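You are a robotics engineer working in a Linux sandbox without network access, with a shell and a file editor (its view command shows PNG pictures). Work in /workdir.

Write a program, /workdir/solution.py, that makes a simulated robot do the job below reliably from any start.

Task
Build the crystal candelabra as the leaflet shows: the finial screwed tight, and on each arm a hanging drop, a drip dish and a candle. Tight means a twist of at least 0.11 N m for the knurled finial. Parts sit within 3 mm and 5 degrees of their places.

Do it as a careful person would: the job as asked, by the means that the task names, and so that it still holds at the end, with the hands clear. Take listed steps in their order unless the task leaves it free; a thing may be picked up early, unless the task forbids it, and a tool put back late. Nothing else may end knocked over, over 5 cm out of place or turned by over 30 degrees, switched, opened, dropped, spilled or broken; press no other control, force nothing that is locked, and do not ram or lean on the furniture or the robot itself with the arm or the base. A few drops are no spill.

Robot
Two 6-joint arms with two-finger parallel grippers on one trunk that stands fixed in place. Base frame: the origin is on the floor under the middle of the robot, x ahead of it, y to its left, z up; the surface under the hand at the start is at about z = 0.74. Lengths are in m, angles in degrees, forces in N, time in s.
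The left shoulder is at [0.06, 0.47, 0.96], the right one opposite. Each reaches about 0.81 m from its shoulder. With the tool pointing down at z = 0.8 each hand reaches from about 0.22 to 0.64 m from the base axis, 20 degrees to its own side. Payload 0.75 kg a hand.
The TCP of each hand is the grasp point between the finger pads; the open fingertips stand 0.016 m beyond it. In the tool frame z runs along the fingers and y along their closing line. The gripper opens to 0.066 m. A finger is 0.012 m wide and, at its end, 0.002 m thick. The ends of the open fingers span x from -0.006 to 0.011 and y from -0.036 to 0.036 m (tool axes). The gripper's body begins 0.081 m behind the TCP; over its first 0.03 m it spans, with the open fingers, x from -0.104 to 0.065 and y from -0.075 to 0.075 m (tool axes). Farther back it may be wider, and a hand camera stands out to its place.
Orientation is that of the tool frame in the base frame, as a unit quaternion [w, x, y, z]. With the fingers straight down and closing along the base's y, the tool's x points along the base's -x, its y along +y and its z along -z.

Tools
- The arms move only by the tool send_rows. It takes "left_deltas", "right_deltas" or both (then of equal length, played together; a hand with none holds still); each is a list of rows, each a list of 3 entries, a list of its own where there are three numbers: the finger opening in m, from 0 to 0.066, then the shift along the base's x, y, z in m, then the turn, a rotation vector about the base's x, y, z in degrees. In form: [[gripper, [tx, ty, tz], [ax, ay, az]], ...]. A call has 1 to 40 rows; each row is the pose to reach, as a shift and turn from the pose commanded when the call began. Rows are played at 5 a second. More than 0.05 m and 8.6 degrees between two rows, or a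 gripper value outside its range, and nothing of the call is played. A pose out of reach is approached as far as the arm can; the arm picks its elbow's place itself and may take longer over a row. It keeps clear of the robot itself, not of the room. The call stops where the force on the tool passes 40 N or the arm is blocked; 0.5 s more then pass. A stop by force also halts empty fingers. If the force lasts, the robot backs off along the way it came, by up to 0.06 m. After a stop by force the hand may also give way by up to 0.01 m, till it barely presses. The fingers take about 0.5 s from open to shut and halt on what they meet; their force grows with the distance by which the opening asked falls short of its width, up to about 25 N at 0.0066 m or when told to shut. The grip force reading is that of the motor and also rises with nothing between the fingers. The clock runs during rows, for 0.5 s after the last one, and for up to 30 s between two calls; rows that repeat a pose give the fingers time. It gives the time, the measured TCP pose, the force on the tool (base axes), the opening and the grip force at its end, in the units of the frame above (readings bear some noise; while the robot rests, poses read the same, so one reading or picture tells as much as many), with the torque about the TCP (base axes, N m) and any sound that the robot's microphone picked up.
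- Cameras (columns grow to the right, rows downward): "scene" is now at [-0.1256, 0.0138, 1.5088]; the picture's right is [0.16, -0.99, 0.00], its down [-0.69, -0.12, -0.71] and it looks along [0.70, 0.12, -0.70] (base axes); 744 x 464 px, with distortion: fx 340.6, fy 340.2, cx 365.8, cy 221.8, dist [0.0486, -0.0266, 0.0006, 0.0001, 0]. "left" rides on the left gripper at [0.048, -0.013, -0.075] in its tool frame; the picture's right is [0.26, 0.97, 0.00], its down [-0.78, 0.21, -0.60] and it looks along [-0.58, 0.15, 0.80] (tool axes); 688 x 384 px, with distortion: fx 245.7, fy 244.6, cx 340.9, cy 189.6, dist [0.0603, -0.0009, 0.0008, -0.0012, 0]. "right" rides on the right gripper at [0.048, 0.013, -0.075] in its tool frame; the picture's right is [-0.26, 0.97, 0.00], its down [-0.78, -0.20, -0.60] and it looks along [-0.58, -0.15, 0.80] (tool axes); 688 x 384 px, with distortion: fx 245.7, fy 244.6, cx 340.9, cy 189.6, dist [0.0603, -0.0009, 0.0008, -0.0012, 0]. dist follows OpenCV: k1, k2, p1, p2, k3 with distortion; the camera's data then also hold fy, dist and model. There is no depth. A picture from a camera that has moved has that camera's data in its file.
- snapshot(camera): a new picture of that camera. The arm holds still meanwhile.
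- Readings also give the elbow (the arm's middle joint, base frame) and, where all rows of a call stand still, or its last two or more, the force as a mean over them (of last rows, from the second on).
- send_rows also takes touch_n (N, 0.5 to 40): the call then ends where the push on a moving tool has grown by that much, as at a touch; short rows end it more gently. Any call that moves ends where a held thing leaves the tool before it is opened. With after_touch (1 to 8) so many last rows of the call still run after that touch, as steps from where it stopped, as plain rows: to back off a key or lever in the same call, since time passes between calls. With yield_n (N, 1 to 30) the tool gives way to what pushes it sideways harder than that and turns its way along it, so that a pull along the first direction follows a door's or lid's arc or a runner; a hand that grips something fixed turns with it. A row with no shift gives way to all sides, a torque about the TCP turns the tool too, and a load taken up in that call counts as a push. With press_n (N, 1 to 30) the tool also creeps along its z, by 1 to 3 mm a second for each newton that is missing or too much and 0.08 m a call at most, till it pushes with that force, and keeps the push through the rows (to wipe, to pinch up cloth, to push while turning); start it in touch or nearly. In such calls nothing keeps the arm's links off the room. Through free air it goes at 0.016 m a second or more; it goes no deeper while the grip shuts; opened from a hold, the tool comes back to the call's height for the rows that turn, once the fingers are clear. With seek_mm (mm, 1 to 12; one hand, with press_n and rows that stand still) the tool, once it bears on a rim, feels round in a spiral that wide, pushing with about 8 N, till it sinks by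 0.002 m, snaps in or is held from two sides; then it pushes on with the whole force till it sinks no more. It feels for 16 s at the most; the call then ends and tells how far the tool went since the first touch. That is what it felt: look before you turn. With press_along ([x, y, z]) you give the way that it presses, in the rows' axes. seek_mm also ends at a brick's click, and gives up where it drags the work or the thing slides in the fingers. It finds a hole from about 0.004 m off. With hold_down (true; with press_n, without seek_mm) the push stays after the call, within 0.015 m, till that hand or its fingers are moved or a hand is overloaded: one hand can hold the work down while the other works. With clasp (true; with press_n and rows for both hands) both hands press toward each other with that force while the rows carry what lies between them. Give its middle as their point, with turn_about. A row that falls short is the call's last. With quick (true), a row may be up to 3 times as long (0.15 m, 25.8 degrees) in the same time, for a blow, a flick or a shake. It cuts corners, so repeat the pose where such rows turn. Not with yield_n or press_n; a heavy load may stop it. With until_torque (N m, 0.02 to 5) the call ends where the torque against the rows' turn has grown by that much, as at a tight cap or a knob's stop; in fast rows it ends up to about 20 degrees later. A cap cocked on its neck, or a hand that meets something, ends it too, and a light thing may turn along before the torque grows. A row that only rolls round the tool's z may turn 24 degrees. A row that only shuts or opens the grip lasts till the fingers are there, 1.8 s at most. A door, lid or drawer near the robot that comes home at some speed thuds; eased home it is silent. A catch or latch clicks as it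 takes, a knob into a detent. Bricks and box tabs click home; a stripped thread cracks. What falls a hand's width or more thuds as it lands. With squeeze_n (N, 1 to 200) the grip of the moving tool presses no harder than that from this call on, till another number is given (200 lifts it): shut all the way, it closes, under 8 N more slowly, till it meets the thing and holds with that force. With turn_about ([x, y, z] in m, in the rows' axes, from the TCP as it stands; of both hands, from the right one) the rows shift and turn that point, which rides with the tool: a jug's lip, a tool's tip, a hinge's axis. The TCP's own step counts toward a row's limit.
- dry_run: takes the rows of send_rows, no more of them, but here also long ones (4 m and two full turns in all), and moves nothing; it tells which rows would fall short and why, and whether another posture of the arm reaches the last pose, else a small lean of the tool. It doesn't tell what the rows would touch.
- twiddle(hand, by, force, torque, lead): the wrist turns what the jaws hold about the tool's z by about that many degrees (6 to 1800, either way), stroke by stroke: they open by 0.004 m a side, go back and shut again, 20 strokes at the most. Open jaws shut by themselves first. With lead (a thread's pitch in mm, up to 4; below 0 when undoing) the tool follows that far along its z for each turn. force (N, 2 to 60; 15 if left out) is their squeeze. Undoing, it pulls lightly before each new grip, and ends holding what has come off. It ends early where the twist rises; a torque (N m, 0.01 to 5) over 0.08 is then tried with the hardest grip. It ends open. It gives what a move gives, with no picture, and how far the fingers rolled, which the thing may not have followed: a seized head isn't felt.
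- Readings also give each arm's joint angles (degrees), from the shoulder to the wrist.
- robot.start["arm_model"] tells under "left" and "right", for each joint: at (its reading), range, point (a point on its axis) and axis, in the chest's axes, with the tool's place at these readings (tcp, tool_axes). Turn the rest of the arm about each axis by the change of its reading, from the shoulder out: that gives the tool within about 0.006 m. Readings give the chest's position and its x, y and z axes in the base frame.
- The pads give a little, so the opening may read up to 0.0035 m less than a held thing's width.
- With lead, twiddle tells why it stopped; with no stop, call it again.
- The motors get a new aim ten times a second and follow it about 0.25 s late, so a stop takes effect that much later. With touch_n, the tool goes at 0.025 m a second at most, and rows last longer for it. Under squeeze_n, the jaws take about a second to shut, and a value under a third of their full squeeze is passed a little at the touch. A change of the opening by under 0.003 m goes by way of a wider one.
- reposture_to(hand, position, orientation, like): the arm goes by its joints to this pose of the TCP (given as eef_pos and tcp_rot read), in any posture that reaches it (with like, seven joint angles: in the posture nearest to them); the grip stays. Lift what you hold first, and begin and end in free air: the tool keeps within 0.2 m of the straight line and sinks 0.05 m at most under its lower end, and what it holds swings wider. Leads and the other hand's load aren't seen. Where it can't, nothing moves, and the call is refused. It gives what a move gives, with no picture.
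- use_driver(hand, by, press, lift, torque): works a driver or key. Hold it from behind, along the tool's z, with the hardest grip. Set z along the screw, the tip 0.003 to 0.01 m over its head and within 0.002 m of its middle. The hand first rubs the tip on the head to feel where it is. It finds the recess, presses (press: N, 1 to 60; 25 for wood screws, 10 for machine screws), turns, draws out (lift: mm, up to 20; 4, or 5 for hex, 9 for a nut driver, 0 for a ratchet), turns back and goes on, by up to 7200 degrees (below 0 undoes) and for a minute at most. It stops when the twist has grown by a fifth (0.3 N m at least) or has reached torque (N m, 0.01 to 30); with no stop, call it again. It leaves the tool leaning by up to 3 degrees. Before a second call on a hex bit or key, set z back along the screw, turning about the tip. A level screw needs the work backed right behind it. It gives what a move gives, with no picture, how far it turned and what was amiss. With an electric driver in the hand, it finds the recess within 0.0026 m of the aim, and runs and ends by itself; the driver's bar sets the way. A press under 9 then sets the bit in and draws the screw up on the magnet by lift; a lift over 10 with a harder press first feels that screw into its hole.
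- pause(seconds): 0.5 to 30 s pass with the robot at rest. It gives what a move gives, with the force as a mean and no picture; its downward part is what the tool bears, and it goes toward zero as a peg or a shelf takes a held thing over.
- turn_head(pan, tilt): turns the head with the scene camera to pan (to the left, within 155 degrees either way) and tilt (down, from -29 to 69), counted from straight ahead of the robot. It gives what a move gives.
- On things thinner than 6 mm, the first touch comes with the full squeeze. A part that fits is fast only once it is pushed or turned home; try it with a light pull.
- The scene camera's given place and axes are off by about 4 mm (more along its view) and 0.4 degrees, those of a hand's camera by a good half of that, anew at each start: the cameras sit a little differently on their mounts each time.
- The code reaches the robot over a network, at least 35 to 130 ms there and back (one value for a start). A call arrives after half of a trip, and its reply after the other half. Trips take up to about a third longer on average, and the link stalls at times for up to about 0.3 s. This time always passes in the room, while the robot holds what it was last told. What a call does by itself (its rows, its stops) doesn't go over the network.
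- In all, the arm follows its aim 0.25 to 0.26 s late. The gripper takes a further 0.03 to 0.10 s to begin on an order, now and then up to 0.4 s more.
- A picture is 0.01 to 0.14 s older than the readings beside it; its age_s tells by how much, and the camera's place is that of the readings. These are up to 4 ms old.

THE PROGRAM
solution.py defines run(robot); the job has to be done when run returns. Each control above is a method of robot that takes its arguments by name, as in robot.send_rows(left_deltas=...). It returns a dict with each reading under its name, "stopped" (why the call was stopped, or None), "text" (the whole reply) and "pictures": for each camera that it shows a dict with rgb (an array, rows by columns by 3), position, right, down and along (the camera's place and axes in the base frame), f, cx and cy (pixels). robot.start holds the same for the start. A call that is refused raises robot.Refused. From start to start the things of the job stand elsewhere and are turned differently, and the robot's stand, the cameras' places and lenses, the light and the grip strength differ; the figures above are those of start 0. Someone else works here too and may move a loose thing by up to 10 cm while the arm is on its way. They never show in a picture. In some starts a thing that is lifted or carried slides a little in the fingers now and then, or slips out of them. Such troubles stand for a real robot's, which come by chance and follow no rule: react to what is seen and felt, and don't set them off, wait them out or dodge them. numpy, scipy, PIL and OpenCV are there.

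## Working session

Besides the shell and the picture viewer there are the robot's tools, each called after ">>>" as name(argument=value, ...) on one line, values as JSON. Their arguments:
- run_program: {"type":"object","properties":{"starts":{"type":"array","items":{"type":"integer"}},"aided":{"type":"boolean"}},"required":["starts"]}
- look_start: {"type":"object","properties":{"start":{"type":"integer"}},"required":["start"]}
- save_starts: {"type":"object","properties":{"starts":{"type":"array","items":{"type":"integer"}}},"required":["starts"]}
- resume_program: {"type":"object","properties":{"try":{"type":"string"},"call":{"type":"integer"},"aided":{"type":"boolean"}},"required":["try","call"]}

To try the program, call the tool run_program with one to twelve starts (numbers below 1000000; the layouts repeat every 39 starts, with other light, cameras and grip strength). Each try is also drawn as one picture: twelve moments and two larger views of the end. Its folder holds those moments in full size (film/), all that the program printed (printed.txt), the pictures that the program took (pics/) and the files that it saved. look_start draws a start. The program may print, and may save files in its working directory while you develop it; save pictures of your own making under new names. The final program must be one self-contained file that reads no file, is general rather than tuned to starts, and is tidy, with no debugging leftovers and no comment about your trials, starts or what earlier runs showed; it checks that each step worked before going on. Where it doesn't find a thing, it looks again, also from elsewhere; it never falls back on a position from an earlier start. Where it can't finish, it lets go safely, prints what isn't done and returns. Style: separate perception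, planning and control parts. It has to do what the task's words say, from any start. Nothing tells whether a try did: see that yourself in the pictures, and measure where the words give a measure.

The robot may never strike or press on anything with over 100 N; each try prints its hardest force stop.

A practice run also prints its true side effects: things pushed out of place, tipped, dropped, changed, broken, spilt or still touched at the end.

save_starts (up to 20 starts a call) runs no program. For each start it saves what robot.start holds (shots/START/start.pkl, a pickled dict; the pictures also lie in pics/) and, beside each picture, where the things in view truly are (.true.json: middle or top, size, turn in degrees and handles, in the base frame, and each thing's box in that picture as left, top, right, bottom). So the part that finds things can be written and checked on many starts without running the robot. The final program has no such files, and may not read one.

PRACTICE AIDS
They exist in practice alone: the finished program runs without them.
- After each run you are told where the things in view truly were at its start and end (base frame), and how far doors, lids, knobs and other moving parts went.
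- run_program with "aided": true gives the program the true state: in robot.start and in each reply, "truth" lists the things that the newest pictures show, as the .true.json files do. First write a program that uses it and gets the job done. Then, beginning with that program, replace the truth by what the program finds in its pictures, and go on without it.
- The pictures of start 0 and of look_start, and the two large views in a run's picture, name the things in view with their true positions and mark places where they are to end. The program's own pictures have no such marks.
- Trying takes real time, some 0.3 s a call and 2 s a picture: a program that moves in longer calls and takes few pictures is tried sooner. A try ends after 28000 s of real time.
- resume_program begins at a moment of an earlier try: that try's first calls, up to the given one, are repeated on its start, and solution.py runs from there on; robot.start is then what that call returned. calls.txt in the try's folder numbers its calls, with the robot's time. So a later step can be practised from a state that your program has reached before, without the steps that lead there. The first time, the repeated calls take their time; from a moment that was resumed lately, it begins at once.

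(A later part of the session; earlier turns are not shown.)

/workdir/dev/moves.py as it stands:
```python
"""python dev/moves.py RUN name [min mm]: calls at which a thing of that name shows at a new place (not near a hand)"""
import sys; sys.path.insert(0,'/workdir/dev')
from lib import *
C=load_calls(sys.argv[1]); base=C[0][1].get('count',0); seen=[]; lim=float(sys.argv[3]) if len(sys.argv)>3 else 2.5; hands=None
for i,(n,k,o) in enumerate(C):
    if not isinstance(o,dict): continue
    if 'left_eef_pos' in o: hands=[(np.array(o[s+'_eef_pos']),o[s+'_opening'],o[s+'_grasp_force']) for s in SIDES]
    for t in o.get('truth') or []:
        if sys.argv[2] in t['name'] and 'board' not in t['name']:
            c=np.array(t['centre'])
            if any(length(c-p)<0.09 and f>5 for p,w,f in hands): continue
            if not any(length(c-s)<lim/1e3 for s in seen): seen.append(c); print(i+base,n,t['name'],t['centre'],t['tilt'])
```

```bash
cd /workdir && export OMP_NUM_THREADS=1 OPENBLAS_NUM_THREADS=1 && python dev/wt.py 024_start93 CANDLE 750 910 | cut -c1-130; python dev/moves.py 024_start93 candle | tail -8; cat dev/replay.py
```

```text
[753] > put left <left c0.4 w19 h0.0 lean15 tool14 at[0.398, 0.231, 0.995]> cpu148
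[758] cand17  offset [5.7,-3.3,37.2] depth -14.6 tilt [-1.5,-3.1,0.0] | true [1, -1, 38] 2
[761] cand17  offset [-0.2,-1.4,27.1] depth -4.5 tilt [-0.3,-0.4,0.0] | true [-3, -1, 29] 5
[764] cand17  offset [6.0,-1.0,21.3] depth 1.3 tilt [-1.3,-3.2,0.0] | true [-2, 3, 23] 6
[768] cand17  offset [5.5,-3.4,25.4] depth -2.8 tilt [-1.6,-3.2,0.0] | true [-4, 1, 29] 9
[772] cand17  offset [7.5,0.3,19.8] depth 2.8 tilt [-1.3,-5.2,0.0] | true [-9, 6, 23] 13
[776] cand17  offset [1.4,-0.6,29.4] depth -6.8 tilt [0.2,-0.5,0.0] | true [-11, 3, 33] 19
[779] cand17  offset [7.1,-2.0,18.7] depth 3.9 tilt [-2.7,-5.3,0.0] | true [-15, 7, 21] 19
[783] cand17  offset [9.6,-4.1,29.7] depth -7.1 tilt [-2.4,-6.3,0.0] | true [-16, 4, 32] 25
[787] cand17  offset [-16.6,15.3,21.5] depth 1.1 tilt [6.0,7.9,0.0] | true [-22, 13, 22] 32
[791] cand17  offset [1.3,-3.8,29.3] depth -6.7 tilt [-1.6,-0.8,0.0] | true [-13, 3, 28] 23
[795] cand17  offset [8.2,-0.8,13.9] depth 8.7 tilt [-2.1,-5.3,0.0] | true [-10, 5, 13] 23
[795] SETBACK the candle does not find its opening
[796] > put left <left c1.0 w19 h0.0 lean13 tool13 at[0.402, 0.233, 0.992]> cpu156
[802] cand17  offset [-16.0,-35.9,38.8] depth -16.2 tilt [-20.0,8.9,0.0] | true [-2, -14, 37] 28
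[805] cand17  offset [2.7,7.4,28.8] depth -6.2 tilt [1.2,0.2,0.0] | true [5, 0, 30] 6
[809] cand17  offset [-0.5,0.2,21.7] depth 0.9 tilt [-0.6,-0.3,0.0] | true [1, -4, 23] 7
[813] cand17  offset [-0.1,1.0,26.9] depth -4.3 tilt [0.1,0.3,0.0] | true [1, -4, 28] 7
[816] cand17  offset [-1.8,1.7,21.0] depth 1.6 tilt [0.5,-0.1,0.0] | true [-3, -5, 23] 6
[820] cand17  offset [-0.1,0.9,25.9] depth -3.3 tilt [0.2,0.3,0.0] | true [2, -6, 26] 7
[823] cand17  offset [1.3,2.5,21.9] depth 0.7 tilt [1.4,-0.3,0.0] | true [1, -7, 23] 6
[827] cand17  offset [0.1,1.1,27.0] depth -4.4 tilt [-0.4,-0.1,0.0] | true [2, -7, 27] 8
[830] cand17  offset [2.2,6.2,21.5] depth 1.1 tilt [3.8,-1.4,0.0] | true [0, -8, 23] 7
[834] cand17  offset [2.5,8.6,27.2] depth -4.6 tilt [2.1,-0.8,0.0] | true [0, -8, 28] 12
[838] cand17  offset [-14.4,-30.1,18.9] depth 3.7 tilt [-15.7,7.4,0.0] | true [-2, -16, 17] 13
[838] SETBACK the candle does not find its opening
[839] > put left <left c1.4 w19 h0.0 lean19 tool18 at[0.4, 0.229, 0.996]> cpu162
[845] cand17  offset [6.9,1.8,37.7] depth -15.1 tilt [-1.5,-4.4,0.0] | true [-3, -6, 38] 9
[848] cand17  offset [7.0,0.0,29.0] depth -6.4 tilt [-0.3,-4.1,0.0] | true [-5, -9, 29] 9
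[852] cand17  offset [7.6,-0.0,22.6] depth -0.0 tilt [-0.6,-3.4,0.0] | true [-6, -8, 24] 11
[856] cand17  offset [7.8,-0.1,28.5] depth -5.9 tilt [-1.9,-3.7,0.0] | true [-11, -6, 29] 15
[860] cand17  offset [7.7,-0.3,16.9] depth 5.7 tilt [-1.6,-5.7,0.0] | true [-17, -6, 19] 17
[864] cand17  offset [2.1,-0.0,29.5] depth -6.9 tilt [-1.8,-1.9,0.0] | true [-19, -4, 32] 23
[868] cand17  offset [8.4,2.4,17.5] depth 5.1 tilt [-0.7,-5.7,0.0] | true [-21, 0, 21] 24
[872] cand17  offset [2.9,-1.0,28.1] depth -5.5 tilt [-1.6,-1.6,0.0] | true [-24, -1, 35] 30
[876] cand17  offset [-21.2,12.2,18.6] depth 4.0 tilt [4.4,10.4,0.0] | true [-26, 2, 24] 31
[880] cand17  offset [10.1,-0.5,29.3] depth -6.7 tilt [-2.2,-4.9,0.0] | true [-17, -3, 32] 22
[884] cand17  offset [8.7,1.4,13.8] depth 8.8 tilt [0.2,-2.2,0.0] | true [-16, -1, 18] 26
[884] SETBACK the candle does not find its opening
[885] > put left <left c2.2 w19 h0.0 lean17 tool17 at[0.406, 0.228, 0.997]> cpu169
[890] cand17  offset [-44.5,-30.7,52.4] depth -29.8 tilt [-19.1,24.6,0.0] | true [-11, -18, 42] 28
[893] cand17  offset [2.0,6.2,28.4] depth -5.8 tilt [2.6,-0.7,0.0] | true [9, -5, 30] 11
[897] cand17  offset [-0.1,-1.7,19.0] depth 3.6 tilt [1.8,0.3,0.0] | true [8, -8, 22] 11
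[900] cand17  offset [-0.5,-3.0,7.9] depth 14.7 tilt [-2.2,0.2,0.0] | true [11, -6, 10] 13
[903] cand17  offset [-7.6,-6.4,4.7] depth 17.9 tilt [-3.2,3.9,0.0] | true [8, -9, 8] 12
[903] SETBACK the candle sticks on its way in
0 start cream candle [0.545, -0.166, 0.815] 0
0 start cream candle [0.545, -0.246, 0.815] 0
0 start cream candle [0.545, -0.326, 0.815] 0
691 send_rows cream candle [0.28, 0.085, 0.953] 2
725 send_rows cream candle [0.466, 0.047, 0.953] 2
912 send_rows cream candle [0.526, 0.337, 0.784] 70
"""python dev/replay.py RUN FROM(checkpoint or 0) TO [picture call numbers] : replays recorded replies offline"""
import sys,os; sys.path.insert(0,'/workdir/dev')
OFFLINE=True
from lib import load_calls,call_picture,mont,NAMES
import glob
for _f in sorted(glob.glob('/workdir/src/[0-9]*.py'))+['/workdir/dev/tail.py']: exec(compile(open(_f).read(),_f,'exec'))
class Done(BaseException): pass
class Fake:
    class Refused(Exception): pass
    def __init__(s,d,count,stop):
        s.C=load_calls(d); s.base=s.C[0][1].get('count',0); s.start=s.C[0][2]; s.count=count; s.stop=stop; s.last=s.start; s.truth={}
    def __getattr__(s,n):
        def f(**k):
            while True:
                s.count+=1
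                if s.count>s.stop or s.count-s.base>=len(s.C): raise Done()
                name,args,o=s.C[s.count-s.base]
                if name==n: break
                if name=='snapshot': s.count-=1; return s.last
                if n=='snapshot': s.last=o; s.job.skills.world.set_postures({x:posture_reading(o,x) for x in SIDES})
            if n=='snapshot':
                c=args['camera']; o=dict(o); o['pictures']={k['camera']:call_picture(None,0,c,o['pictures'][c])}
            else: s.last=o
            return o
        return f
def overlay(view,bodies,scale=2):
    im=cv2.resize(view.picture.rgb[...,::-1],None,fx=scale,fy=scale,interpolation=cv2.INTER_CUBIC)
    for b in bodies:
        if view.may_show(b.kind.mesh,b.frame):
            for u in view.outline(b.kind.mesh,b.frame,b,300).pixels: cv2.circle(im,tuple(int(a) for a in ((u+0.5)*scale-0.5)*4),int(2*scale),(0,0,255) if b.misses else (0,160,0),-1,cv2.LINE_AA,2)
    im=im[::-1,::-1].copy() if view.picture.camera!='scene' else im
    cv2.putText(im,str(REC.count),(5,40),0,1.4,(255,0,0),3); return im
IMS=[]; WANT=[]
def HOOK(w,p):
    if REC.count in WANT or WANT==[0]: IMS.append(overlay(w.view(p),w.bodies))
def load(d,name):
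    global REC
    REC=Fake(d,int(str(name).lstrip('s')),10**6)
    REC.job=_U(open(f'/workdir/runs/{d}/ck/{name}.pkl','rb')).load(); return REC.job
def replay(d,start,stop,x=None):
    global REC
    REC=Fake(d,start,stop)
    try:
        if x:
            exec(open(f'/workdir/dev/{x}.py').read().replace('REC = Rec(robot)','pass').replace('job = Job(REC);','job = REC.job = Job(REC);'),globals()); run(REC); return REC.job
        if start: REC.job=job=_U(open(f'/workdir/runs/{d}/ck/{start}.pkl','rb')).load()
        else: REC.job=job=Job(REC); job.skills.hunt([job.skills.wake()])
        steps(job)
    except Done: pass
    return REC.job
if __name__=='__main__':
    WANT=[int(a) for a in sys.argv[4:]]
    job=replay(sys.argv[1],int(sys.argv[2]),int(sys.argv[3]))
    if IMS: mont(IMS[-12:],1 if len(IMS)<2 else 2 if len(IMS)<7 else 3,scale=1 if len(IMS)<2 else 0.6 if len(IMS)<7 else 0.42)
```

```bash
cd /workdir && cat src/32_world.py
```

```text
# ======================================================================================================================
# Perception: one estimate of the arms' errors, the cameras' mounts and the places of all things
# ======================================================================================================================


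def spread_of(shift, turn):
    """A 6 x 6 covariance from standard deviations in mm and degrees, each one value or three."""
    return np.diag(np.r_[np.broadcast_to(shift, 3) * MM, np.radians(np.broadcast_to(turn, 3))] ** 2)


def turned_spread(spread, turn):
    both = np.kron(np.eye(2), turn)
    return both @ spread @ both.T


def lever(offset):
    """Carries a small shift and turn to a point at that offset."""
    return np.block([[np.eye(3), -skew(offset)], [np.zeros((3, 3)), np.eye(3)]])


@dataclass(eq=False)
class Body:
    """A thing or a camera, placed on its parent: another body, a limb, or the room if None."""
    kind: Kind
    local: np.ndarray
    parent: object = None
    slots: slice = None
    misses: int = 0  # pictures in a row that should have shown it there and did not
    sure: bool = False  # whether it is certain which way round it lies

    @property
    def frame(self):
        return self.local if self.parent is None else self.parent.frame @ self.local

    @property
    def middle(self):
        return apply(self.frame, self.kind.mesh.middle)

    @property
    def root(self):
        return self.parent.root if isinstance(self.parent, Body) else self.parent or self

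    def correct(self, error):
        self.local = nudged(self.local, error)

    def motion(self, point, size):
        """How the estimate's errors shift and turn this body, taken at a point: a 6 x size matrix."""
        rows = np.zeros((6, size)) if self.parent is None else self.parent.motion(point, size)
        axes = np.eye(3) if self.parent is None else self.parent.frame[:3, :3]
        rows[:, self.slots] = lever(point - self.frame[:3, 3]) @ np.kron(np.eye(2), axes)
        return rows


class Limb:
    """An arm as it truly stands: its readings, the joints' zero errors, its base's shift and a little play."""
    PLAY = spread_of(0.5, 0.15)
    SPREAD = block_diag(np.diag(np.radians([1.0, 0.4, 0.5, 3.2, 1.8, 1.5]) ** 2), 0.005 ** 2 * np.eye(3), PLAY)

    def __init__(self, side, joints, opening):
        self.side, self.joints, self.opening = side, joints, opening
        self.zeros, self.base, self.play, self.slots = np.zeros(6), np.zeros(3), np.zeros(6), None

    @property
    def frame(self):
        return nudged(self.linkage(self.joints)[0], self.play)

    def linkage(self, joints):
        tools, elbows = linkage(self.side, joints + self.zeros)
        return shifted(tools, self.base), elbows + self.base

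    def joints_for(self, tools):
        """The readings at which the tool is truly at these frames, and their room to the limits."""
        joints = joints_for(self.side, pose(tools[..., :3, 3] - self.base - self.play[:3],
                                            rotation(-self.play[3:]) @ tools[..., :3, :3]))[0]
        bend = joints[..., 2] - STRETCHED
        return joints - self.zeros, np.min([joint_room(joints - self.zeros), bend, 0.6 * bend], axis=0)

    def spheres(self, joints, opening):
        """The centres and radii of spheres over gripper and forearm, for an array of postures."""
        tools, elbows = self.linkage(joints)
        hand = hand_spheres(opening)
        centres = apply(tools, hand[:, :3])
        forearm = centres[..., -1:, :] + (elbows[..., None, :] - centres[..., -1:, :]) * np.linspace(0.13, 1, 7)[:, None]
        return np.concatenate([centres, forearm], axis=-2), np.r_[hand[:, 3], [0.04] * 7]

    def correct(self, error):
        self.zeros, self.base, self.play = self.zeros + np.degrees(error[:6]), self.base + error[6:9], self.play + error[9:]

    def motion(self, point, size):
        tools = self.linkage(self.joints + np.r_[np.zeros((1, 6)), 0.01 * np.eye(6)])[0]
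        by_joint = np.array([difference(tool, tools[0]) for tool in tools[1:]]).T / np.radians(0.01)
        rows = np.zeros((6, size))
        rows[:, self.slots] = lever(point - tools[0, :3, 3]) @ np.c_[by_joint, np.eye(6)[:, :3], np.eye(6)]
        return rows


def finger_mesh(opening, margin=0.0):
    """Both fingers in the tool frame; with a margin, also their knuckles."""
    def section(z):
        x0, x1, y0, y1 = np.array(finger_section(z * MM)) / MM + np.array([-1, 1, -0.4, 1]) * margin
        return [(x1, y1, z), (x0, y0 + 0.45 * (y1 - y0), z), (x0, y0, z), (x1, y0, z)]
    pieces = [skin([section(-55), section(14.2 + margin), np.mean(section(14.2 + margin), axis=0) + np.zeros((4, 3))], SHADE)]
    if margin:
        pieces.append(box((-20, 26), (4, 35), (-70, -35), SHADE))
    pieces = [(vertices + [0, opening / MM / 2, 0], faces, material) for vertices, faces, material in pieces]
    return Mesh(*pieces, *[(vertices * [1, -1, 1], faces[:, ::-1], material) for vertices, faces, material in pieces])


@dataclass
class Sighting:
    view: View
    fit: Fit
    rows: np.ndarray  # how the estimate's errors move the body before the camera
    floor: np.ndarray  # the spread that even a perfect fit leaves


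def evident(body, pictures, least):
    """Whether at least so many pictures show the body where it is believed to be, and few speak against it."""
    told = Counter(picture.testimony.get(body) for picture in pictures)
    return told[1] >= least and told[1] > 2 * told[-1]


class World:
    """A Kalman filter over limbs, cameras and things, fed with model fits in pictures."""

    def __init__(self, postures):
        self.covariance = np.zeros((0, 0))
        self.nodes, self.bodies, self.cameras = [], [], {}
        self.limbs = {side: self.enrol(Limb(side, *postures[side]), Limb.SPREAD) for side in SIDES}

    def enrol(self, node, spread):
        node.slots = slice(len(self.covariance), len(self.covariance) + len(spread))
        self.covariance = block_diag(self.covariance, spread)
        self.nodes.append(node)
        return node

    def mount_camera(self, name, local):
        spread = spread_of(4.5, 0.45) if name == "scene" else spread_of(2.0, 0.25)
        self.cameras[name] = self.enrol(Body(None, local, self.limbs.get(name)), spread)

    def add(self, kind, frame, spread):
        self.bodies.append(self.enrol(Body(kind, frame), spread))
        return self.bodies[-1]

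    def remove(self, body):
        for child in [other for other in self.bodies if other.parent is body]:
            self.attach(child, None)
        self.bodies.remove(body)

    def held_by(self, limb):
        return next((body for body in self.bodies if body.parent is limb), None)

    def all(self, *kinds):
        return [body for body in self.bodies if body.kind in kinds]

    def missing(self, kind):
        return kind.count - len(self.all(kind))

    def crowded(self, kind, frame):
        """Whether a part at this frame would be inside another part or the table."""
        points = apply(frame, kind.core)
        return points[:, 2].min() < TABLE - 0.005 or any(
            (body.kind.distance(apply(inverse(body.frame), points)) < 0.002).mean() > 0.15 for body in self.all(STAND, *PARTS))

    def floor(self, points):
        """The height of table or board under each point."""
        on_board = [(np.abs(apply(inverse(board.frame), points)[..., :2]) < BOARD_HALF).all(-1)
                    for board in self.all(ARM_BOARD, CANDLE_BOARD)]
        return np.where(np.any(on_board, axis=0), BOARD_TOP, TABLE)

    def on_the_table(self, points):
        """Whether points are surely over the table: within the reach of both boards, front to back and side to side."""
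        corners = [apply(board.frame, board.kind.mesh.vertices)[:, :2] for board in self.all(ARM_BOARD, CANDLE_BOARD)]
        low, high = np.array([each.min(0) for each in corners]), np.array([each.max(0) for each in corners])
        return ((points[..., :2] > (low[:, 0].max(), low[:, 1].min())) & (points[..., :2] < (high[:, 0].min(), high[:, 1].max()))).all(-1)

    def near_the_work(self, points):
        corners = np.concatenate([apply(body.frame, body.kind.mesh.vertices) for body in self.all(STAND, ARM_BOARD, CANDLE_BOARD)])
        return ((points > corners.min(0) - 0.24) & (points < corners.max(0) + 0.24)).all(-1)

    def relative_motion(self, node, reference, point):
        size = len(self.covariance)
        return node.motion(point, size) - (0 if reference is None else reference.motion(point, size))

    def fuse(self, rows, information, pull, floor):
        shared = self.covariance @ rows.T
        gain = shared @ np.linalg.inv(np.eye(len(rows)) + information @ (rows @ shared + floor))
        error = gain @ pull
        self.covariance -= gain @ information @ shared.T
        self.covariance = (self.covariance + self.covariance.T) / 2
        for node in self.nodes:
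            node.correct(error[node.slots])

    def loosen(self, body, spread):
        """The body may have moved on its parent by that much, in the room's axes and about its middle."""
        axes = np.eye(3) if body.parent is None else body.parent.frame[:3, :3]
        carry = lever(body.frame[:3, 3] - body.middle)
        self.covariance[body.slots, body.slots] += turned_spread(carry @ spread @ carry.T, axes.T)

    @staticmethod
    def play(body, pivot, spread):
        """The spread of a movement of the body, given at a pivot frame and in its axes, as loosen takes it."""
        carry = lever(body.middle - pivot[:3, 3])
        return carry @ turned_spread(spread, pivot[:3, :3]) @ carry.T

    def grip(self, limb, body, grasp):
        """The shutting fingers have drawn the gripped stretch into their middle plane, and now carry the body."""
        self.attach(body, limb)
        self.loosen(body, self.play(body, limb.frame @ pose(PAD), spread_of([0.6, 2.5, 0.6], [3, 1.5, 2.5])))
        spot, closing = apply(body.frame @ grasp.frame, PAD), limb.frame[:3, 1]
        axis = body.frame[:3, :3] @ grasp.axis
        rows = block_diag(closing, np.cross(axis, closing)) @ self.relative_motion(body, limb, spot)
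        information = np.diag([0.0004 ** -2, 0.02 ** -2])
        self.fuse(rows, information, information @ [closing @ (limb.frame[:3, 3] - spot), -closing @ axis], 0)

    def place(self, body, local, spread, pivot=np.zeros(3)):
        """Forgets what was known of the body's place on its parent: it is now here, within a spread about a point of it."""
        body.local, carry = local, lever(-pivot)
        self.covariance[body.slots] = self.covariance[:, body.slots] = 0
        self.covariance[body.slots, body.slots] = turned_spread(carry @ spread @ carry.T, local[:3, :3])

    def attach(self, body, parent):
        """From now on the body moves with this parent."""
        frame, base = body.frame, np.eye(4) if parent is None else parent.frame
        change = np.eye(len(self.covariance))
        change[body.slots] = np.kron(np.eye(2), base[:3, :3].T) @ self.relative_motion(body, parent, frame[:3, 3])
        self.covariance = change @ self.covariance @ change.T
        body.parent, body.local = parent, inverse(base) @ frame

    def set_postures(self, postures):
        """New readings; what was known of an arm's play fades with the way that it has gone."""
        for side, (joints, opening) in postures.items():
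            limb = self.limbs[side]
            kept = np.exp(-np.abs(joints - limb.joints).max() / 30)
            play = slice(limb.slots.stop - 6, limb.slots.stop)
            self.covariance[play] *= kept
            self.covariance[:, play] *= kept
            self.covariance[play, play] += (1 - kept ** 2) * Limb.PLAY
            limb.joints, limb.opening, limb.play = joints, opening, kept * limb.play

    def postures(self):
        return {side: (limb.joints, limb.opening) for side, limb in self.limbs.items()}

    def view(self, picture, without=()):
        """The picture with the camera and the things where they are now believed to have been."""
        camera = self.cameras[picture.camera]
        solids = [(body, body.kind.mesh, body.frame) for body in self.bodies if body not in without]
        balls, frame = [], camera.local
        for side, (joints, opening) in picture.postures.items():
            limb = self.limbs[side]
            tool = limb.frame if np.array_equal(joints, limb.joints) else limb.linkage(joints)[0]
            if camera.parent is limb:
                frame = tool @ camera.local
                solids.append((limb, finger_mesh(opening, 1.2), tool))
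            else:
                balls.append(np.c_[limb.spheres(joints, opening)])
        return View(picture, frame, solids, np.concatenate(balls))

    def sighting(self, view, body, slack):
        """Fits a body that may have moved by the slack."""
        camera, radius = self.cameras[view.picture.camera], body.kind.mesh.radius
        view.frame, view.to_camera = camera.frame, inverse(camera.frame)
        sight = body.middle - view.frame[:3, 3]
        floor = turned_spread(spread_of(length(sight) * np.array([0.8, 0.8, 1.5 + 0.25 / radius]), 0.012 / radius),
                              aligning(Z, sight))
        rows = self.relative_motion(body, camera, body.middle)
        fit = fit_model(body.kind, body.frame, rows @ self.covariance @ rows.T + 4 * floor + slack, [view], body)
        return fit and Sighting(view, fit, rows, floor)

    def surprise(self, sightings):
        """The squared size of the fits' steps, taken together, in units of what was to be expected."""
        rows, step = np.concatenate([each.rows for each in sightings]), np.concatenate([each.fit.step for each in sightings])
        information = block_diag(*[each.fit.information for each in sightings])
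        spread = rows @ self.covariance @ rows.T + 4 * block_diag(*[each.floor for each in sightings])
        return step @ information @ np.linalg.solve(np.eye(len(step)) + spread @ information, step)

    def measure(self, views, body, slack):
        """Fits a body in views of one moment, and learns from the sound fits; of two that disagree, from the richer one."""
        sightings = [each for each in (self.sighting(view, body, slack) for view in views) if each]
        sound = [each for each in sightings if each.fit.sound]
        if any(self.surprise([each]) > 12 for each in sound):
            self.loosen(body, slack)
        if len(sound) > 1 and self.surprise(sound) > 20 + max(self.surprise([each]) for each in sound):
            sound = [max(sound, key=lambda each: each.fit.support * each.fit.points)]
        if sound:
            self.fuse(np.concatenate([each.rows for each in sound]), block_diag(*[each.fit.information for each in sound]),
                      np.concatenate([each.fit.pull for each in sound]),
                      block_diag(*[each.floor + np.diag((0.1 * each.fit.step) ** 2) for each in sound]))
            for view in views:
                view.screens[body] = view.facets(body.kind.mesh, body.frame)
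        return sightings

    def observe(self, pictures, slacks={}):
        """Learns from fresh pictures of one moment: from the things that show most first, and from those with a slack last."""
        views, shown = {}, Counter()
        for view in map(self.view, pictures):
            for body in self.bodies:
                near = view.picture.camera == "scene" or length(body.middle - view.frame[:3, 3]) - body.kind.mesh.radius < 0.36
                if near and body in view.screens:
                    views.setdefault(body, []).append(view)
                    shown[body] += len(view.outline(body.kind.mesh, body.frame, body, 1))
        steady = []
        for body in sorted(views, key=lambda body: (body in slacks, -shown[body])):
            sightings = self.measure(views[body], body, slacks.get(body, np.zeros((6, 6))))
            if body in slacks and not any(each.fit.sound for each in sightings):
                sightings = self.measure(views[body], body, 12 * slacks[body])
            for each in sightings:
                each.view.picture.testimony[body] = each.fit.testimony
            body.misses += sum(each.fit.amiss for each in sightings)
            if any(each.fit.sound for each in sightings):
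                steady += [body] if body in slacks or isinstance(body.root, Limb) else [body, body.root]
        for body in steady:
            body.misses = 0
        return pictures

    def observe_fingers(self, picture):
        """The fingers' outline tells where the camera sits on its hand."""
        camera = self.cameras[picture.camera]
        fingers = Kind("fingers", finger_mesh(camera.parent.opening), round=False)
        knuckles = [(None, Mesh(box((-20, 26), (-80, 80), (-70, -33), SHADE)), camera.parent.frame)]
        rows = self.relative_motion(camera.parent, camera, apply(camera.parent.frame, fingers.mesh.middle))
        floor = spread_of(0.4, 0.2)
        fit = fit_model(fingers, camera.parent.frame, rows @ self.covariance @ rows.T + floor,
                        [View(picture, camera.frame, knuckles)], fingers)
        if fit is not None and fit.support > 0.35:
            self.fuse(rows, fit.information, fit.pull, floor)
        return fit
```

```bash
cd /workdir && export OMP_NUM_THREADS=1 OPENBLAS_NUM_THREADS=1 && python dev/replay.py 024_start93 753 773 758 772 > /tmp/o.txt; tail -2 /tmp/o.txt | cut -c1-200
```

```text
[772]   WATCH cand17  offset [7.5, 0.3, 19.8] depth 2.8 tilt [-1.3, -5.2, 0.0]
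[773]   slide err [-0.2, 0.7, 0.9] 0.0deg F [-6.1, 4.5, -6.3]
```

View /tmp/a.png

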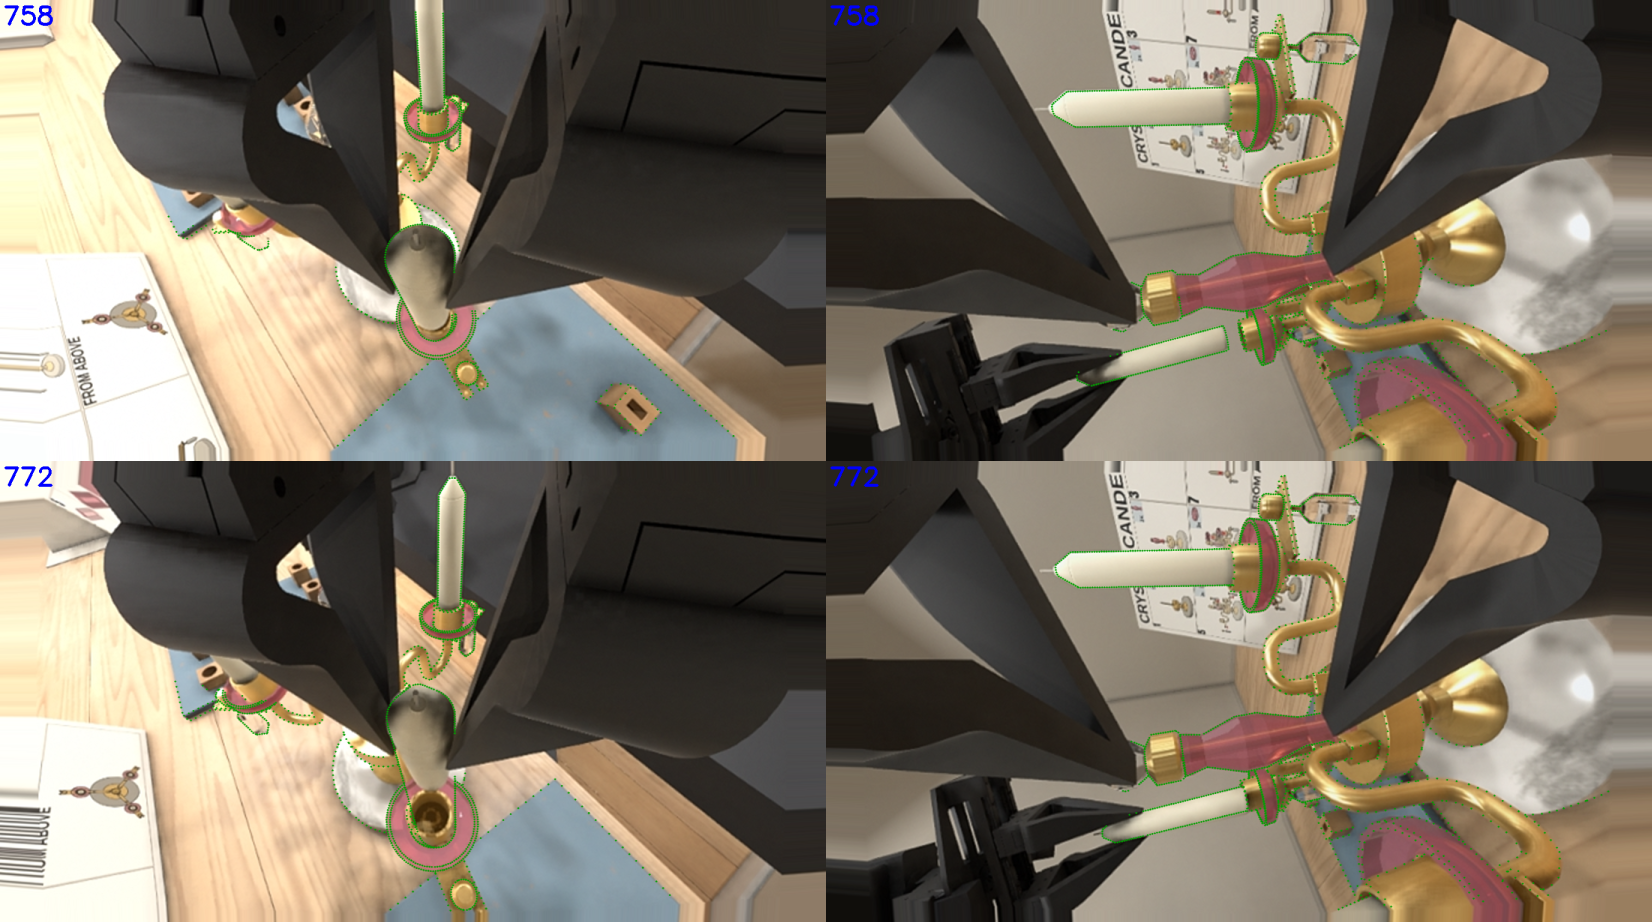

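```bash
cd /workdir && cat src/30_pictures.py
```

```text
# ======================================================================================================================
# Perception: pictures and model edges
# ======================================================================================================================

CELL, PLAN_CORNER, PLAN_SHAPE = 0.003, np.array([0.12, -0.75]), (240, 540)  # the floor plan covers the arms' reach
GLASS_WEIGHT = 0.3  # how far the edges of clear glass are trusted


def ramp(values, low, high):
    return np.clip((values - low) / (high - low), 0, 1).astype(np.float32)


def sample(image, places):
    places = np.asarray(places, np.float32)
    return cv2.remap(image, places[..., 0], places[..., 1], cv2.INTER_LINEAR, borderMode=cv2.BORDER_REPLICATE)


def given_frame(data):
    """The camera frame that comes with a picture."""
    u, _, v = np.linalg.svd(np.array([data["right"], data["down"], data["along"]], float).T)
    return pose(data["position"], u @ v)


class Picture:
    """An undistorted picture, its colour cues, and how the arms stood when it was taken."""

    def __init__(self, camera, data, postures):
        self.camera, self.postures = camera, postures
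        self.focal, self.centre = np.array([data["f"], data["fy"]]), np.array([data["cx"], data["cy"]])
        self.size = np.array(data["rgb"].shape[1::-1])
        matrix = np.array([[data["f"], 0, data["cx"]], [0, data["fy"], data["cy"]], [0, 0, 1]])
        source = cv2.initUndistortRectifyMap(matrix, np.array(data["dist"], float), None, matrix,
                                             tuple(self.size.tolist()), cv2.CV_32FC2)[0]
        self.rgb = cv2.remap(np.ascontiguousarray(data["rgb"]), source, None, cv2.INTER_CUBIC,
                             borderMode=cv2.BORDER_REPLICATE)
        self.valid = ((source > 3) & (source < self.size - 4)).all(-1)
        self.lab = cv2.cvtColor(self.rgb.astype(np.float32) / 255, cv2.COLOR_RGB2Lab) * np.float32([0.6, 1, 1])
        self.cues = self.colour_cues()
        self.slopes, self.testimony = {}, {}

    def colour_cues(self):
        """For some materials, how much each pixel looks like it, from 0 to 1."""
        smooth = cv2.GaussianBlur(self.rgb.astype(np.float32), (0, 0), 0.6)
        red, green, blue = np.moveaxis(np.log(smooth + 6), -1, 0)
        yellow = 2 * green - red - blue
        plain = self.valid & (np.abs(yellow - 0.07) < 0.12) & (smooth[..., 0] > 110) & (smooth[..., 0] < 250)
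        yellow -= np.median(yellow[plain]) if plain.mean() > 0.02 else 0.07
        lit, clipped = ramp(smooth.max(-1), 45, 75), ramp(smooth[..., 0], 246, 254)
        brass = ramp(yellow - 0.07 * clipped, 0.07, 0.2) * lit
        streak = ramp(cv2.morphologyEx(smooth[..., 1], cv2.MORPH_TOPHAT, np.ones((11, 11))), 15, 45) * ramp(red - blue, 0.03, 0.1)
        shine = np.maximum(streak, ramp(smooth[..., 1], 236, 250)) * (0.4 + 0.5 * cv2.dilate(brass, np.ones((9, 9))))
        return {BRASS: np.maximum(brass, shine),
                PINK: ramp(-yellow, 0.1, 0.25) * lit,
                SHADE: ramp(-smooth.max(-1), -130, -70)}

    @cached_property
    def warmth(self):
        """The log of red over blue: high on wood, low on wax and below zero on the boards."""
        smooth = cv2.GaussianBlur(self.rgb.astype(np.float32), (0, 0), 1.0)
        return np.log((smooth[..., 0] + 20) / (smooth[..., 2] + 20))

    def likely(self, material):
        """A cue to search by; wax is told from the wood around it."""
        if material != CREAM:
            return self.cues[material]
        wood = np.percentile(self.warmth[self.valid & (self.lab[..., 0] > 30)], 70)
        return ramp(wood - self.warmth, 0.06, 0.14) * ramp(self.warmth, -0.05, 0.03) * ramp(self.lab[..., 0], 30, 38)

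    def project(self, points):
        return points[..., :2] / np.maximum(points[..., 2:], 1e-3) * self.focal + self.centre

    def rays(self, pixels):
        return np.insert((pixels - self.centre) / self.focal, 2, 1, axis=-1)

    def shows(self, pixels):
        inside = ((pixels > 0) & (pixels < self.size - 1)).all(-1)
        column, row = np.moveaxis(np.where(inside[..., None], pixels + 0.5, 0).astype(int), -1, 0)
        return inside & self.valid[row, column]

    def slope_map(self, material):
        """Per pixel: the direction of any edge as a double angle, and the slope of the material's cue."""
        if material not in self.slopes:
            slope = lambda image, *way: cv2.Sobel(cv2.GaussianBlur(image, (0, 0), 1.0), -1, *way) / 8
            if material is None:
                gx, gy = slope(self.lab, 1, 0), slope(self.lab, 0, 1)
                xx, xy, yy = (gx * gx).sum(-1), (gx * gy).sum(-1), (gy * gy).sum(-1)
                layers = np.dstack([xx - yy, 2 * xy]) / (xx + yy + 2)[..., None]
            else:
                layers = 5 * np.dstack([slope(self.cues[material], 1, 0), slope(self.cues[material], 0, 1)])
            self.slopes[material] = cv2.GaussianBlur(layers * self.valid[..., None], (0, 0), 1.3)
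        return self.slopes[material]


@dataclass
class Outline:
    """Points on the edges that a model shows to a camera."""
    points: np.ndarray  # in the model's frame
    pixels: np.ndarray
    normals: np.ndarray  # in the picture, pointing away from the nearer face
    rim: np.ndarray  # true on the silhouette, false on creases
    material: np.ndarray

    def __len__(self):
        return len(self.points)

    def __getitem__(self, which):
        return Outline(*(values[which] for values in vars(self).values()))


class View:
    """A picture with its camera's frame and the things that stand in the way in it."""

    def __init__(self, picture, frame, solids=(), balls=np.zeros((0, 4))):
        self.picture, self.frame, self.to_camera = picture, frame, inverse(frame)
        self.screens = {key: self.facets(mesh, place) for key, mesh, place in solids if self.may_show(mesh, place)}
        self.balls = np.c_[apply(self.to_camera, balls[:, :3]), balls[:, 3]]

    def pixels(self, points):
        return self.picture.project(apply(self.to_camera, points))

    def from_above(self, image, height):
        """An image of this view, laid onto the cells of the floor plan at a height."""
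        plane = self.to_camera[:3] @ np.c_[[CELL, 0, 0, 0], [0, CELL, 0, 0], [*PLAN_CORNER, height, 1]]
        matrix = (np.r_[np.c_[np.diag(self.picture.focal), self.picture.centre], [Z]] @ plane)[:, [1, 0, 2]]
        return cv2.warpPerspective(image, matrix, PLAN_SHAPE[::-1], flags=cv2.WARP_INVERSE_MAP | cv2.INTER_LINEAR)

    def may_show(self, mesh, place):
        middle = apply(self.to_camera @ place, mesh.middle)
        spread = (self.picture.size / 2 + 10) / self.picture.focal
        return bool((np.abs(middle[:2]) - spread * middle[2] < mesh.radius * np.hypot(1, spread)).all())

    def facets(self, mesh, place):
        """The triangles that face the camera, as rows of (column, row, depth), and their materials."""
        local = self.to_camera @ place
        facing = mesh.normals @ inverse(local)[:3, 3] > mesh.offsets
        vertices = apply(local, mesh.vertices)
        facing &= (vertices[mesh.faces, 2] > 0.004).all(1)
        return np.c_[self.picture.project(vertices), vertices[:, 2]][mesh.faces[facing]], mesh.material[facing]

    def hidden(self, pixels, depths, own, key):
        """Which points lie behind the model's own triangles, other things or the robot."""
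        facets = np.concatenate([own] + [screen[0] for other, screen in self.screens.items() if other is not key])
        low, high = facets[..., :2].min(1), facets[..., :2].max(1)
        near = (high > pixels.min(0)).all(1) & (low < pixels.max(0)).all(1) & (facets[..., 2].min(1) < depths.max())
        facets, low, high = facets[near], low[near], high[near]
        column, row = pixels.T[..., None]
        i, j = np.nonzero((column > low[:, 0]) & (column < high[:, 0]) & (row > low[:, 1]) & (row < high[:, 1]))
        spokes = facets[j, :, :2] - pixels[i, None]
        shares = spokes[:, [1, 2, 0], 0] * spokes[:, [2, 0, 1], 1] - spokes[:, [1, 2, 0], 1] * spokes[:, [2, 0, 1], 0]
        shares /= shares.sum(1, keepdims=True) + 1e-12
        covered = np.zeros(len(pixels), bool)
        covered[i[(shares > 0).all(1) & ((shares / facets[j, :, 2]).sum(1) > 1 / (depths[i] - 0.0008))]] = True
        return covered | screened(np.zeros(3), self.picture.rays(pixels) * depths[:, None], self.balls)

    def outline(self, mesh, place, key=None, most=260):
        """Evenly spaced points on the model's visible edges."""
        local = self.to_camera @ place
        facing = mesh.normals @ inverse(local)[:3, 3] > mesh.offsets
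        first, second = facing[mesh.beside].T
        vertices = apply(local, mesh.vertices)
        edges = np.flatnonzero(((first != second) | (first & mesh.sharp)) & (vertices[mesh.edges, 2] > 0.03).any(1))
        ends = vertices[mesh.edges[edges]]
        behind = np.maximum(0.03 - ends[..., 2:], 0) / np.maximum(np.abs(ends[:, ::-1, 2:] - ends[..., 2:]), 1e-9)
        ends = ends + behind * (ends[:, ::-1] - ends)
        runs = np.diff(self.picture.project(ends), axis=1)[:, 0]
        marks = np.r_[0, np.cumsum(np.linalg.norm(runs, axis=1))]
        at = np.arange(1, marks[-1], np.clip(marks[-1] / most, 2, 8))
        k = np.searchsorted(marks, at) - 1
        share = (at - marks[k]) / (marks[k + 1] - marks[k])
        weights = np.c_[1 - share, share] / ends[k, :, 2]
        points = (ends[k] * weights[..., None]).sum(1) / weights.sum(1, keepdims=True)
        pixels, normals = self.picture.project(points), unit(runs[k])[:, ::-1] * [1, -1]
        faces = np.where(first[edges], *mesh.beside[edges].T)[k]
        inward = self.picture.project(0.98 * points + 0.02 * vertices[mesh.faces[faces]].mean(1)) - pixels
        normals *= np.where((inward * normals).sum(1) > 0, -1, 1)[:, None]
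        line = Outline(apply(inverse(local), points), pixels, normals, (first != second)[edges][k], mesh.material[faces])
        shown = self.picture.shows(pixels)
        line, depths = line[shown], points[shown, 2]
        if not len(line):
            return line
        beside = line.pixels + 0.3 * line.normals * line.rim[:, None]
        return line[~self.hidden(beside, depths, self.facets(mesh, place)[0], key)]

    def flow(self, points, pivot):
        """How the pixels of points move with a small shift and a small turn about the pivot: (n, 2, 6)."""
        seen = apply(self.to_camera, points)
        rows = self.frame[:3, :2].T - (seen[:, :2] / seen[:, 2:])[..., None] * self.frame[:3, 2]
        rows = rows * (self.picture.focal / seen[:, 2:])[..., None]
        return np.concatenate([rows, np.cross((points - pivot)[:, None], rows)], axis=-1)

    def edges_near(self, line, reach):
        """For each outline point: how far along its normal the likeliest edge lies, and how clear that edge is."""
        steps = np.arange(-reach - 2, reach + 2.01, 0.5)
        places = line.pixels[:, None] + line.normals[:, None] * steps[:, None]
        sideways = 1.2 * line.normals[:, None, ::-1] * [1, -1]
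        colours = sum(sample(self.picture.lab, places + k * sideways) for k in (-1, 0, 1)) / 3
        contrast = np.linalg.norm(colours[:, 6:-2] - colours[:, 2:-6], axis=-1)
        merit = np.minimum(contrast, 16) / 16
        for material in set(line.material) & set(self.picture.cues):
            mine = line.material == material
            cue = sample(self.picture.cues[material], places[mine])
            inner, outer = np.maximum(cue[:, :-8], cue[:, 2:-6]), cue[:, 8:]
            merit[mine] *= 0.3 + 0.7 * inner + np.maximum(inner - outer, 0) * line.rim[mine, None]
        steps = steps[4:-4]
        merit[:, 1:-1] *= (contrast[:, 1:-1] >= contrast[:, 2:]) & (contrast[:, 1:-1] > contrast[:, :-2])
        k = 1 + (merit * np.exp(-(steps / reach) ** 2))[:, 1:-1].argmax(1)
        rows = np.arange(len(line))
        before, peak, after = (contrast[rows, k + d] for d in (-1, 0, 1))
        offsets = steps[k] + np.clip(0.25 * (before - after) / np.minimum(before - 2 * peak + after, -1e-6), -0.5, 0.5)
        return offsets, ramp(peak, 2, 8) * ramp(merit[rows, k], 0.05, 0.45) * np.where(line.material == GLASS, GLASS_WEIGHT, 1)

    def likeness(self, line, pixels):
        """How well the outline matches the picture when its points lie at other pixels; one value for each set."""
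        nx, ny = line.normals.T
        score = np.einsum("kni,ni->k", sample(self.picture.slope_map(None), pixels), np.c_[nx * nx - ny * ny, 2 * nx * ny])
        for material in set(line.material[line.rim]) & set(self.picture.cues):
            mine = line.rim & (line.material == material)
            score -= np.einsum("kni,ni->k", sample(self.picture.slope_map(material), pixels[:, mine]), line.normals[mine])
        return score


def best_sample(score, mean, root, rounds=6, count=500):
    """Cross-entropy search for the best vector near mean; root scales unit noise, and far-off vectors cost a little."""
    random = np.random.default_rng(0)
    centre, spread = np.zeros(root.shape[1]), np.eye(root.shape[1]) * 1.3
    for _ in range(rounds):
        noise = centre + random.normal(size=(count, len(centre))) @ spread.T
        best = noise[np.argsort(0.004 * (noise ** 2).sum(1) - score(mean + noise @ root.T))[:count // 20]]
        centre, spread = best[:count // 60].mean(0), np.linalg.cholesky(0.8 * np.cov(best.T) + 0.12 * spread @ spread.T)
    return mean + root @ centre


@dataclass
class Fit:
    frame: np.ndarray
    step: np.ndarray  # the shift of the model's middle, and the turn about it, from the first guess
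    information: np.ndarray
    pull: np.ndarray  # the information vector that belongs to it
    surprise: float  # the step's squared size in units of the spread
    points: int  # visible outline points
    support: float  # their share that lies on an edge in the picture
    colour: float  # their share that has the right colour on its inner side
    glass: float  # the share of the outline of clear glass, if it has one, that lies near an edge
    doubt: float  # how many pixels wide the search was

    @property
    def sound(self):
        return (self.support > 0.45 and self.colour > 0.55 - 0.3 * ramp(self.support, 0.68, 0.85)
                and self.surprise < 30 and self.points * self.support > min(4 * self.doubt, 40))

    @property
    def amiss(self):
        """Whether the picture speaks against the thing being there."""
        agreement = self.support * max(self.colour, ramp(self.support, 0.65, 0.9))
        return self.points > 25 and agreement < 0.3 or self.points > 80 and self.support < 0.45

    @property
    def testimony(self):
        """1 if the picture clearly shows the thing there, -1 if it ought to and does not, and otherwise 0."""
        if self.sound and self.glass > 0.3:
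            return 1
        return -int(self.points > 25 and (self.support < 0.65 or self.glass < 0.2))


def fit_model(kind, guess, spread, views, key=None):
    """Moves a model from the guess, within the spread (a 6 x 6 covariance), onto the edges in the views."""
    mesh, middle = kind.mesh, apply(guess, kind.mesh.middle)
    moved = lambda step: shifted(turned_about(guess, rotation(step[3:]), middle), step[:3])
    lines = [(view, view.outline(mesh, guess, key)) for view in views if view.may_show(mesh, guess)]
    lines = [(view, line) for view, line in lines if len(line) >= 8]
    if not lines:
        return None
    flows = [view.flow(apply(guess, line.points), middle) for view, line in lines]
    doubt = max(np.sqrt(np.einsum("nai,ij,naj->n", flow, spread, flow).mean()) for flow in flows)
    step, prior = np.zeros(6), np.linalg.inv(spread)
    if doubt > 3:
        def score(steps):
            return sum(view.likeness(line, line.pixels + (steps @ flow.reshape(-1, 6).T).reshape(len(steps), -1, 2))
                       for (view, line), flow in zip(lines, flows)) / sum(len(line) for _, line in lines)
        step = best_sample(score, step, np.linalg.cholesky(spread))
    for turn, reach in enumerate((6, 4, 3, 2.5, 2, 2) if doubt > 1.5 else (3.5, 2.5, 2)):
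        frame = moved(step)
        if turn in (0, 2) and doubt > 1.5:
            lines = [(view, view.outline(mesh, frame, key)) for view, _ in lines]
            lines = [(view, line) for view, line in lines if len(line)]
        information, slope, hits, colours, glints = np.zeros((6, 6)), np.zeros(6), [], [], []
        for view, line in lines:
            points = apply(frame, line.points)
            line.pixels = view.pixels(points)
            coarse = np.clip(0.095 / np.median(apply(view.to_camera, points)[:, 2]), 1, 2)  # near edges show the model's faults
            offsets, clear = view.edges_near(line, reach * coarse)
            rows = np.einsum("na,nai->ni", line.normals, view.flow(points, middle + step[:3]))
            weights = clear / (1 + (offsets / (0.45 * reach * coarse)) ** 2) ** 2 * min(1.0, 150 / len(line)) / coarse ** 2
            information += rows.T @ (rows * weights[:, None])
            slope += rows.T @ (weights * offsets)
            hits.append(((np.abs(offsets) < 1.2 * coarse) & (clear > 0.25))[line.material != GLASS])
            glints += list((clear / GLASS_WEIGHT * (np.abs(offsets) < 2 * coarse))[line.material == GLASS])
            for material in set(line.material) & {BRASS, PINK}:
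                inner = (line.pixels - 1.5 * line.normals)[None, line.material == material]
                colours.append(sample(view.picture.cues[material], inner)[0] > 0.3)
        if kind.round:
            spinless = np.eye(6) - np.outer(*[np.r_[0, 0, 0, frame[:3, 2]]] * 2)
            information, slope = spinless @ information @ spinless, spinless @ slope
        pull = slope + information @ step
        step = np.linalg.solve(information + prior, pull)
    hits = np.concatenate(hits or [[]])
    if len(hits) < 8:
        return None
    return Fit(moved(step), step, information, pull, step @ prior @ step, len(hits), hits.mean(),
               np.concatenate(colours).mean() if colours else 1.0, np.mean(glints) if len(glints) > 15 else 1.0, doubt)
```

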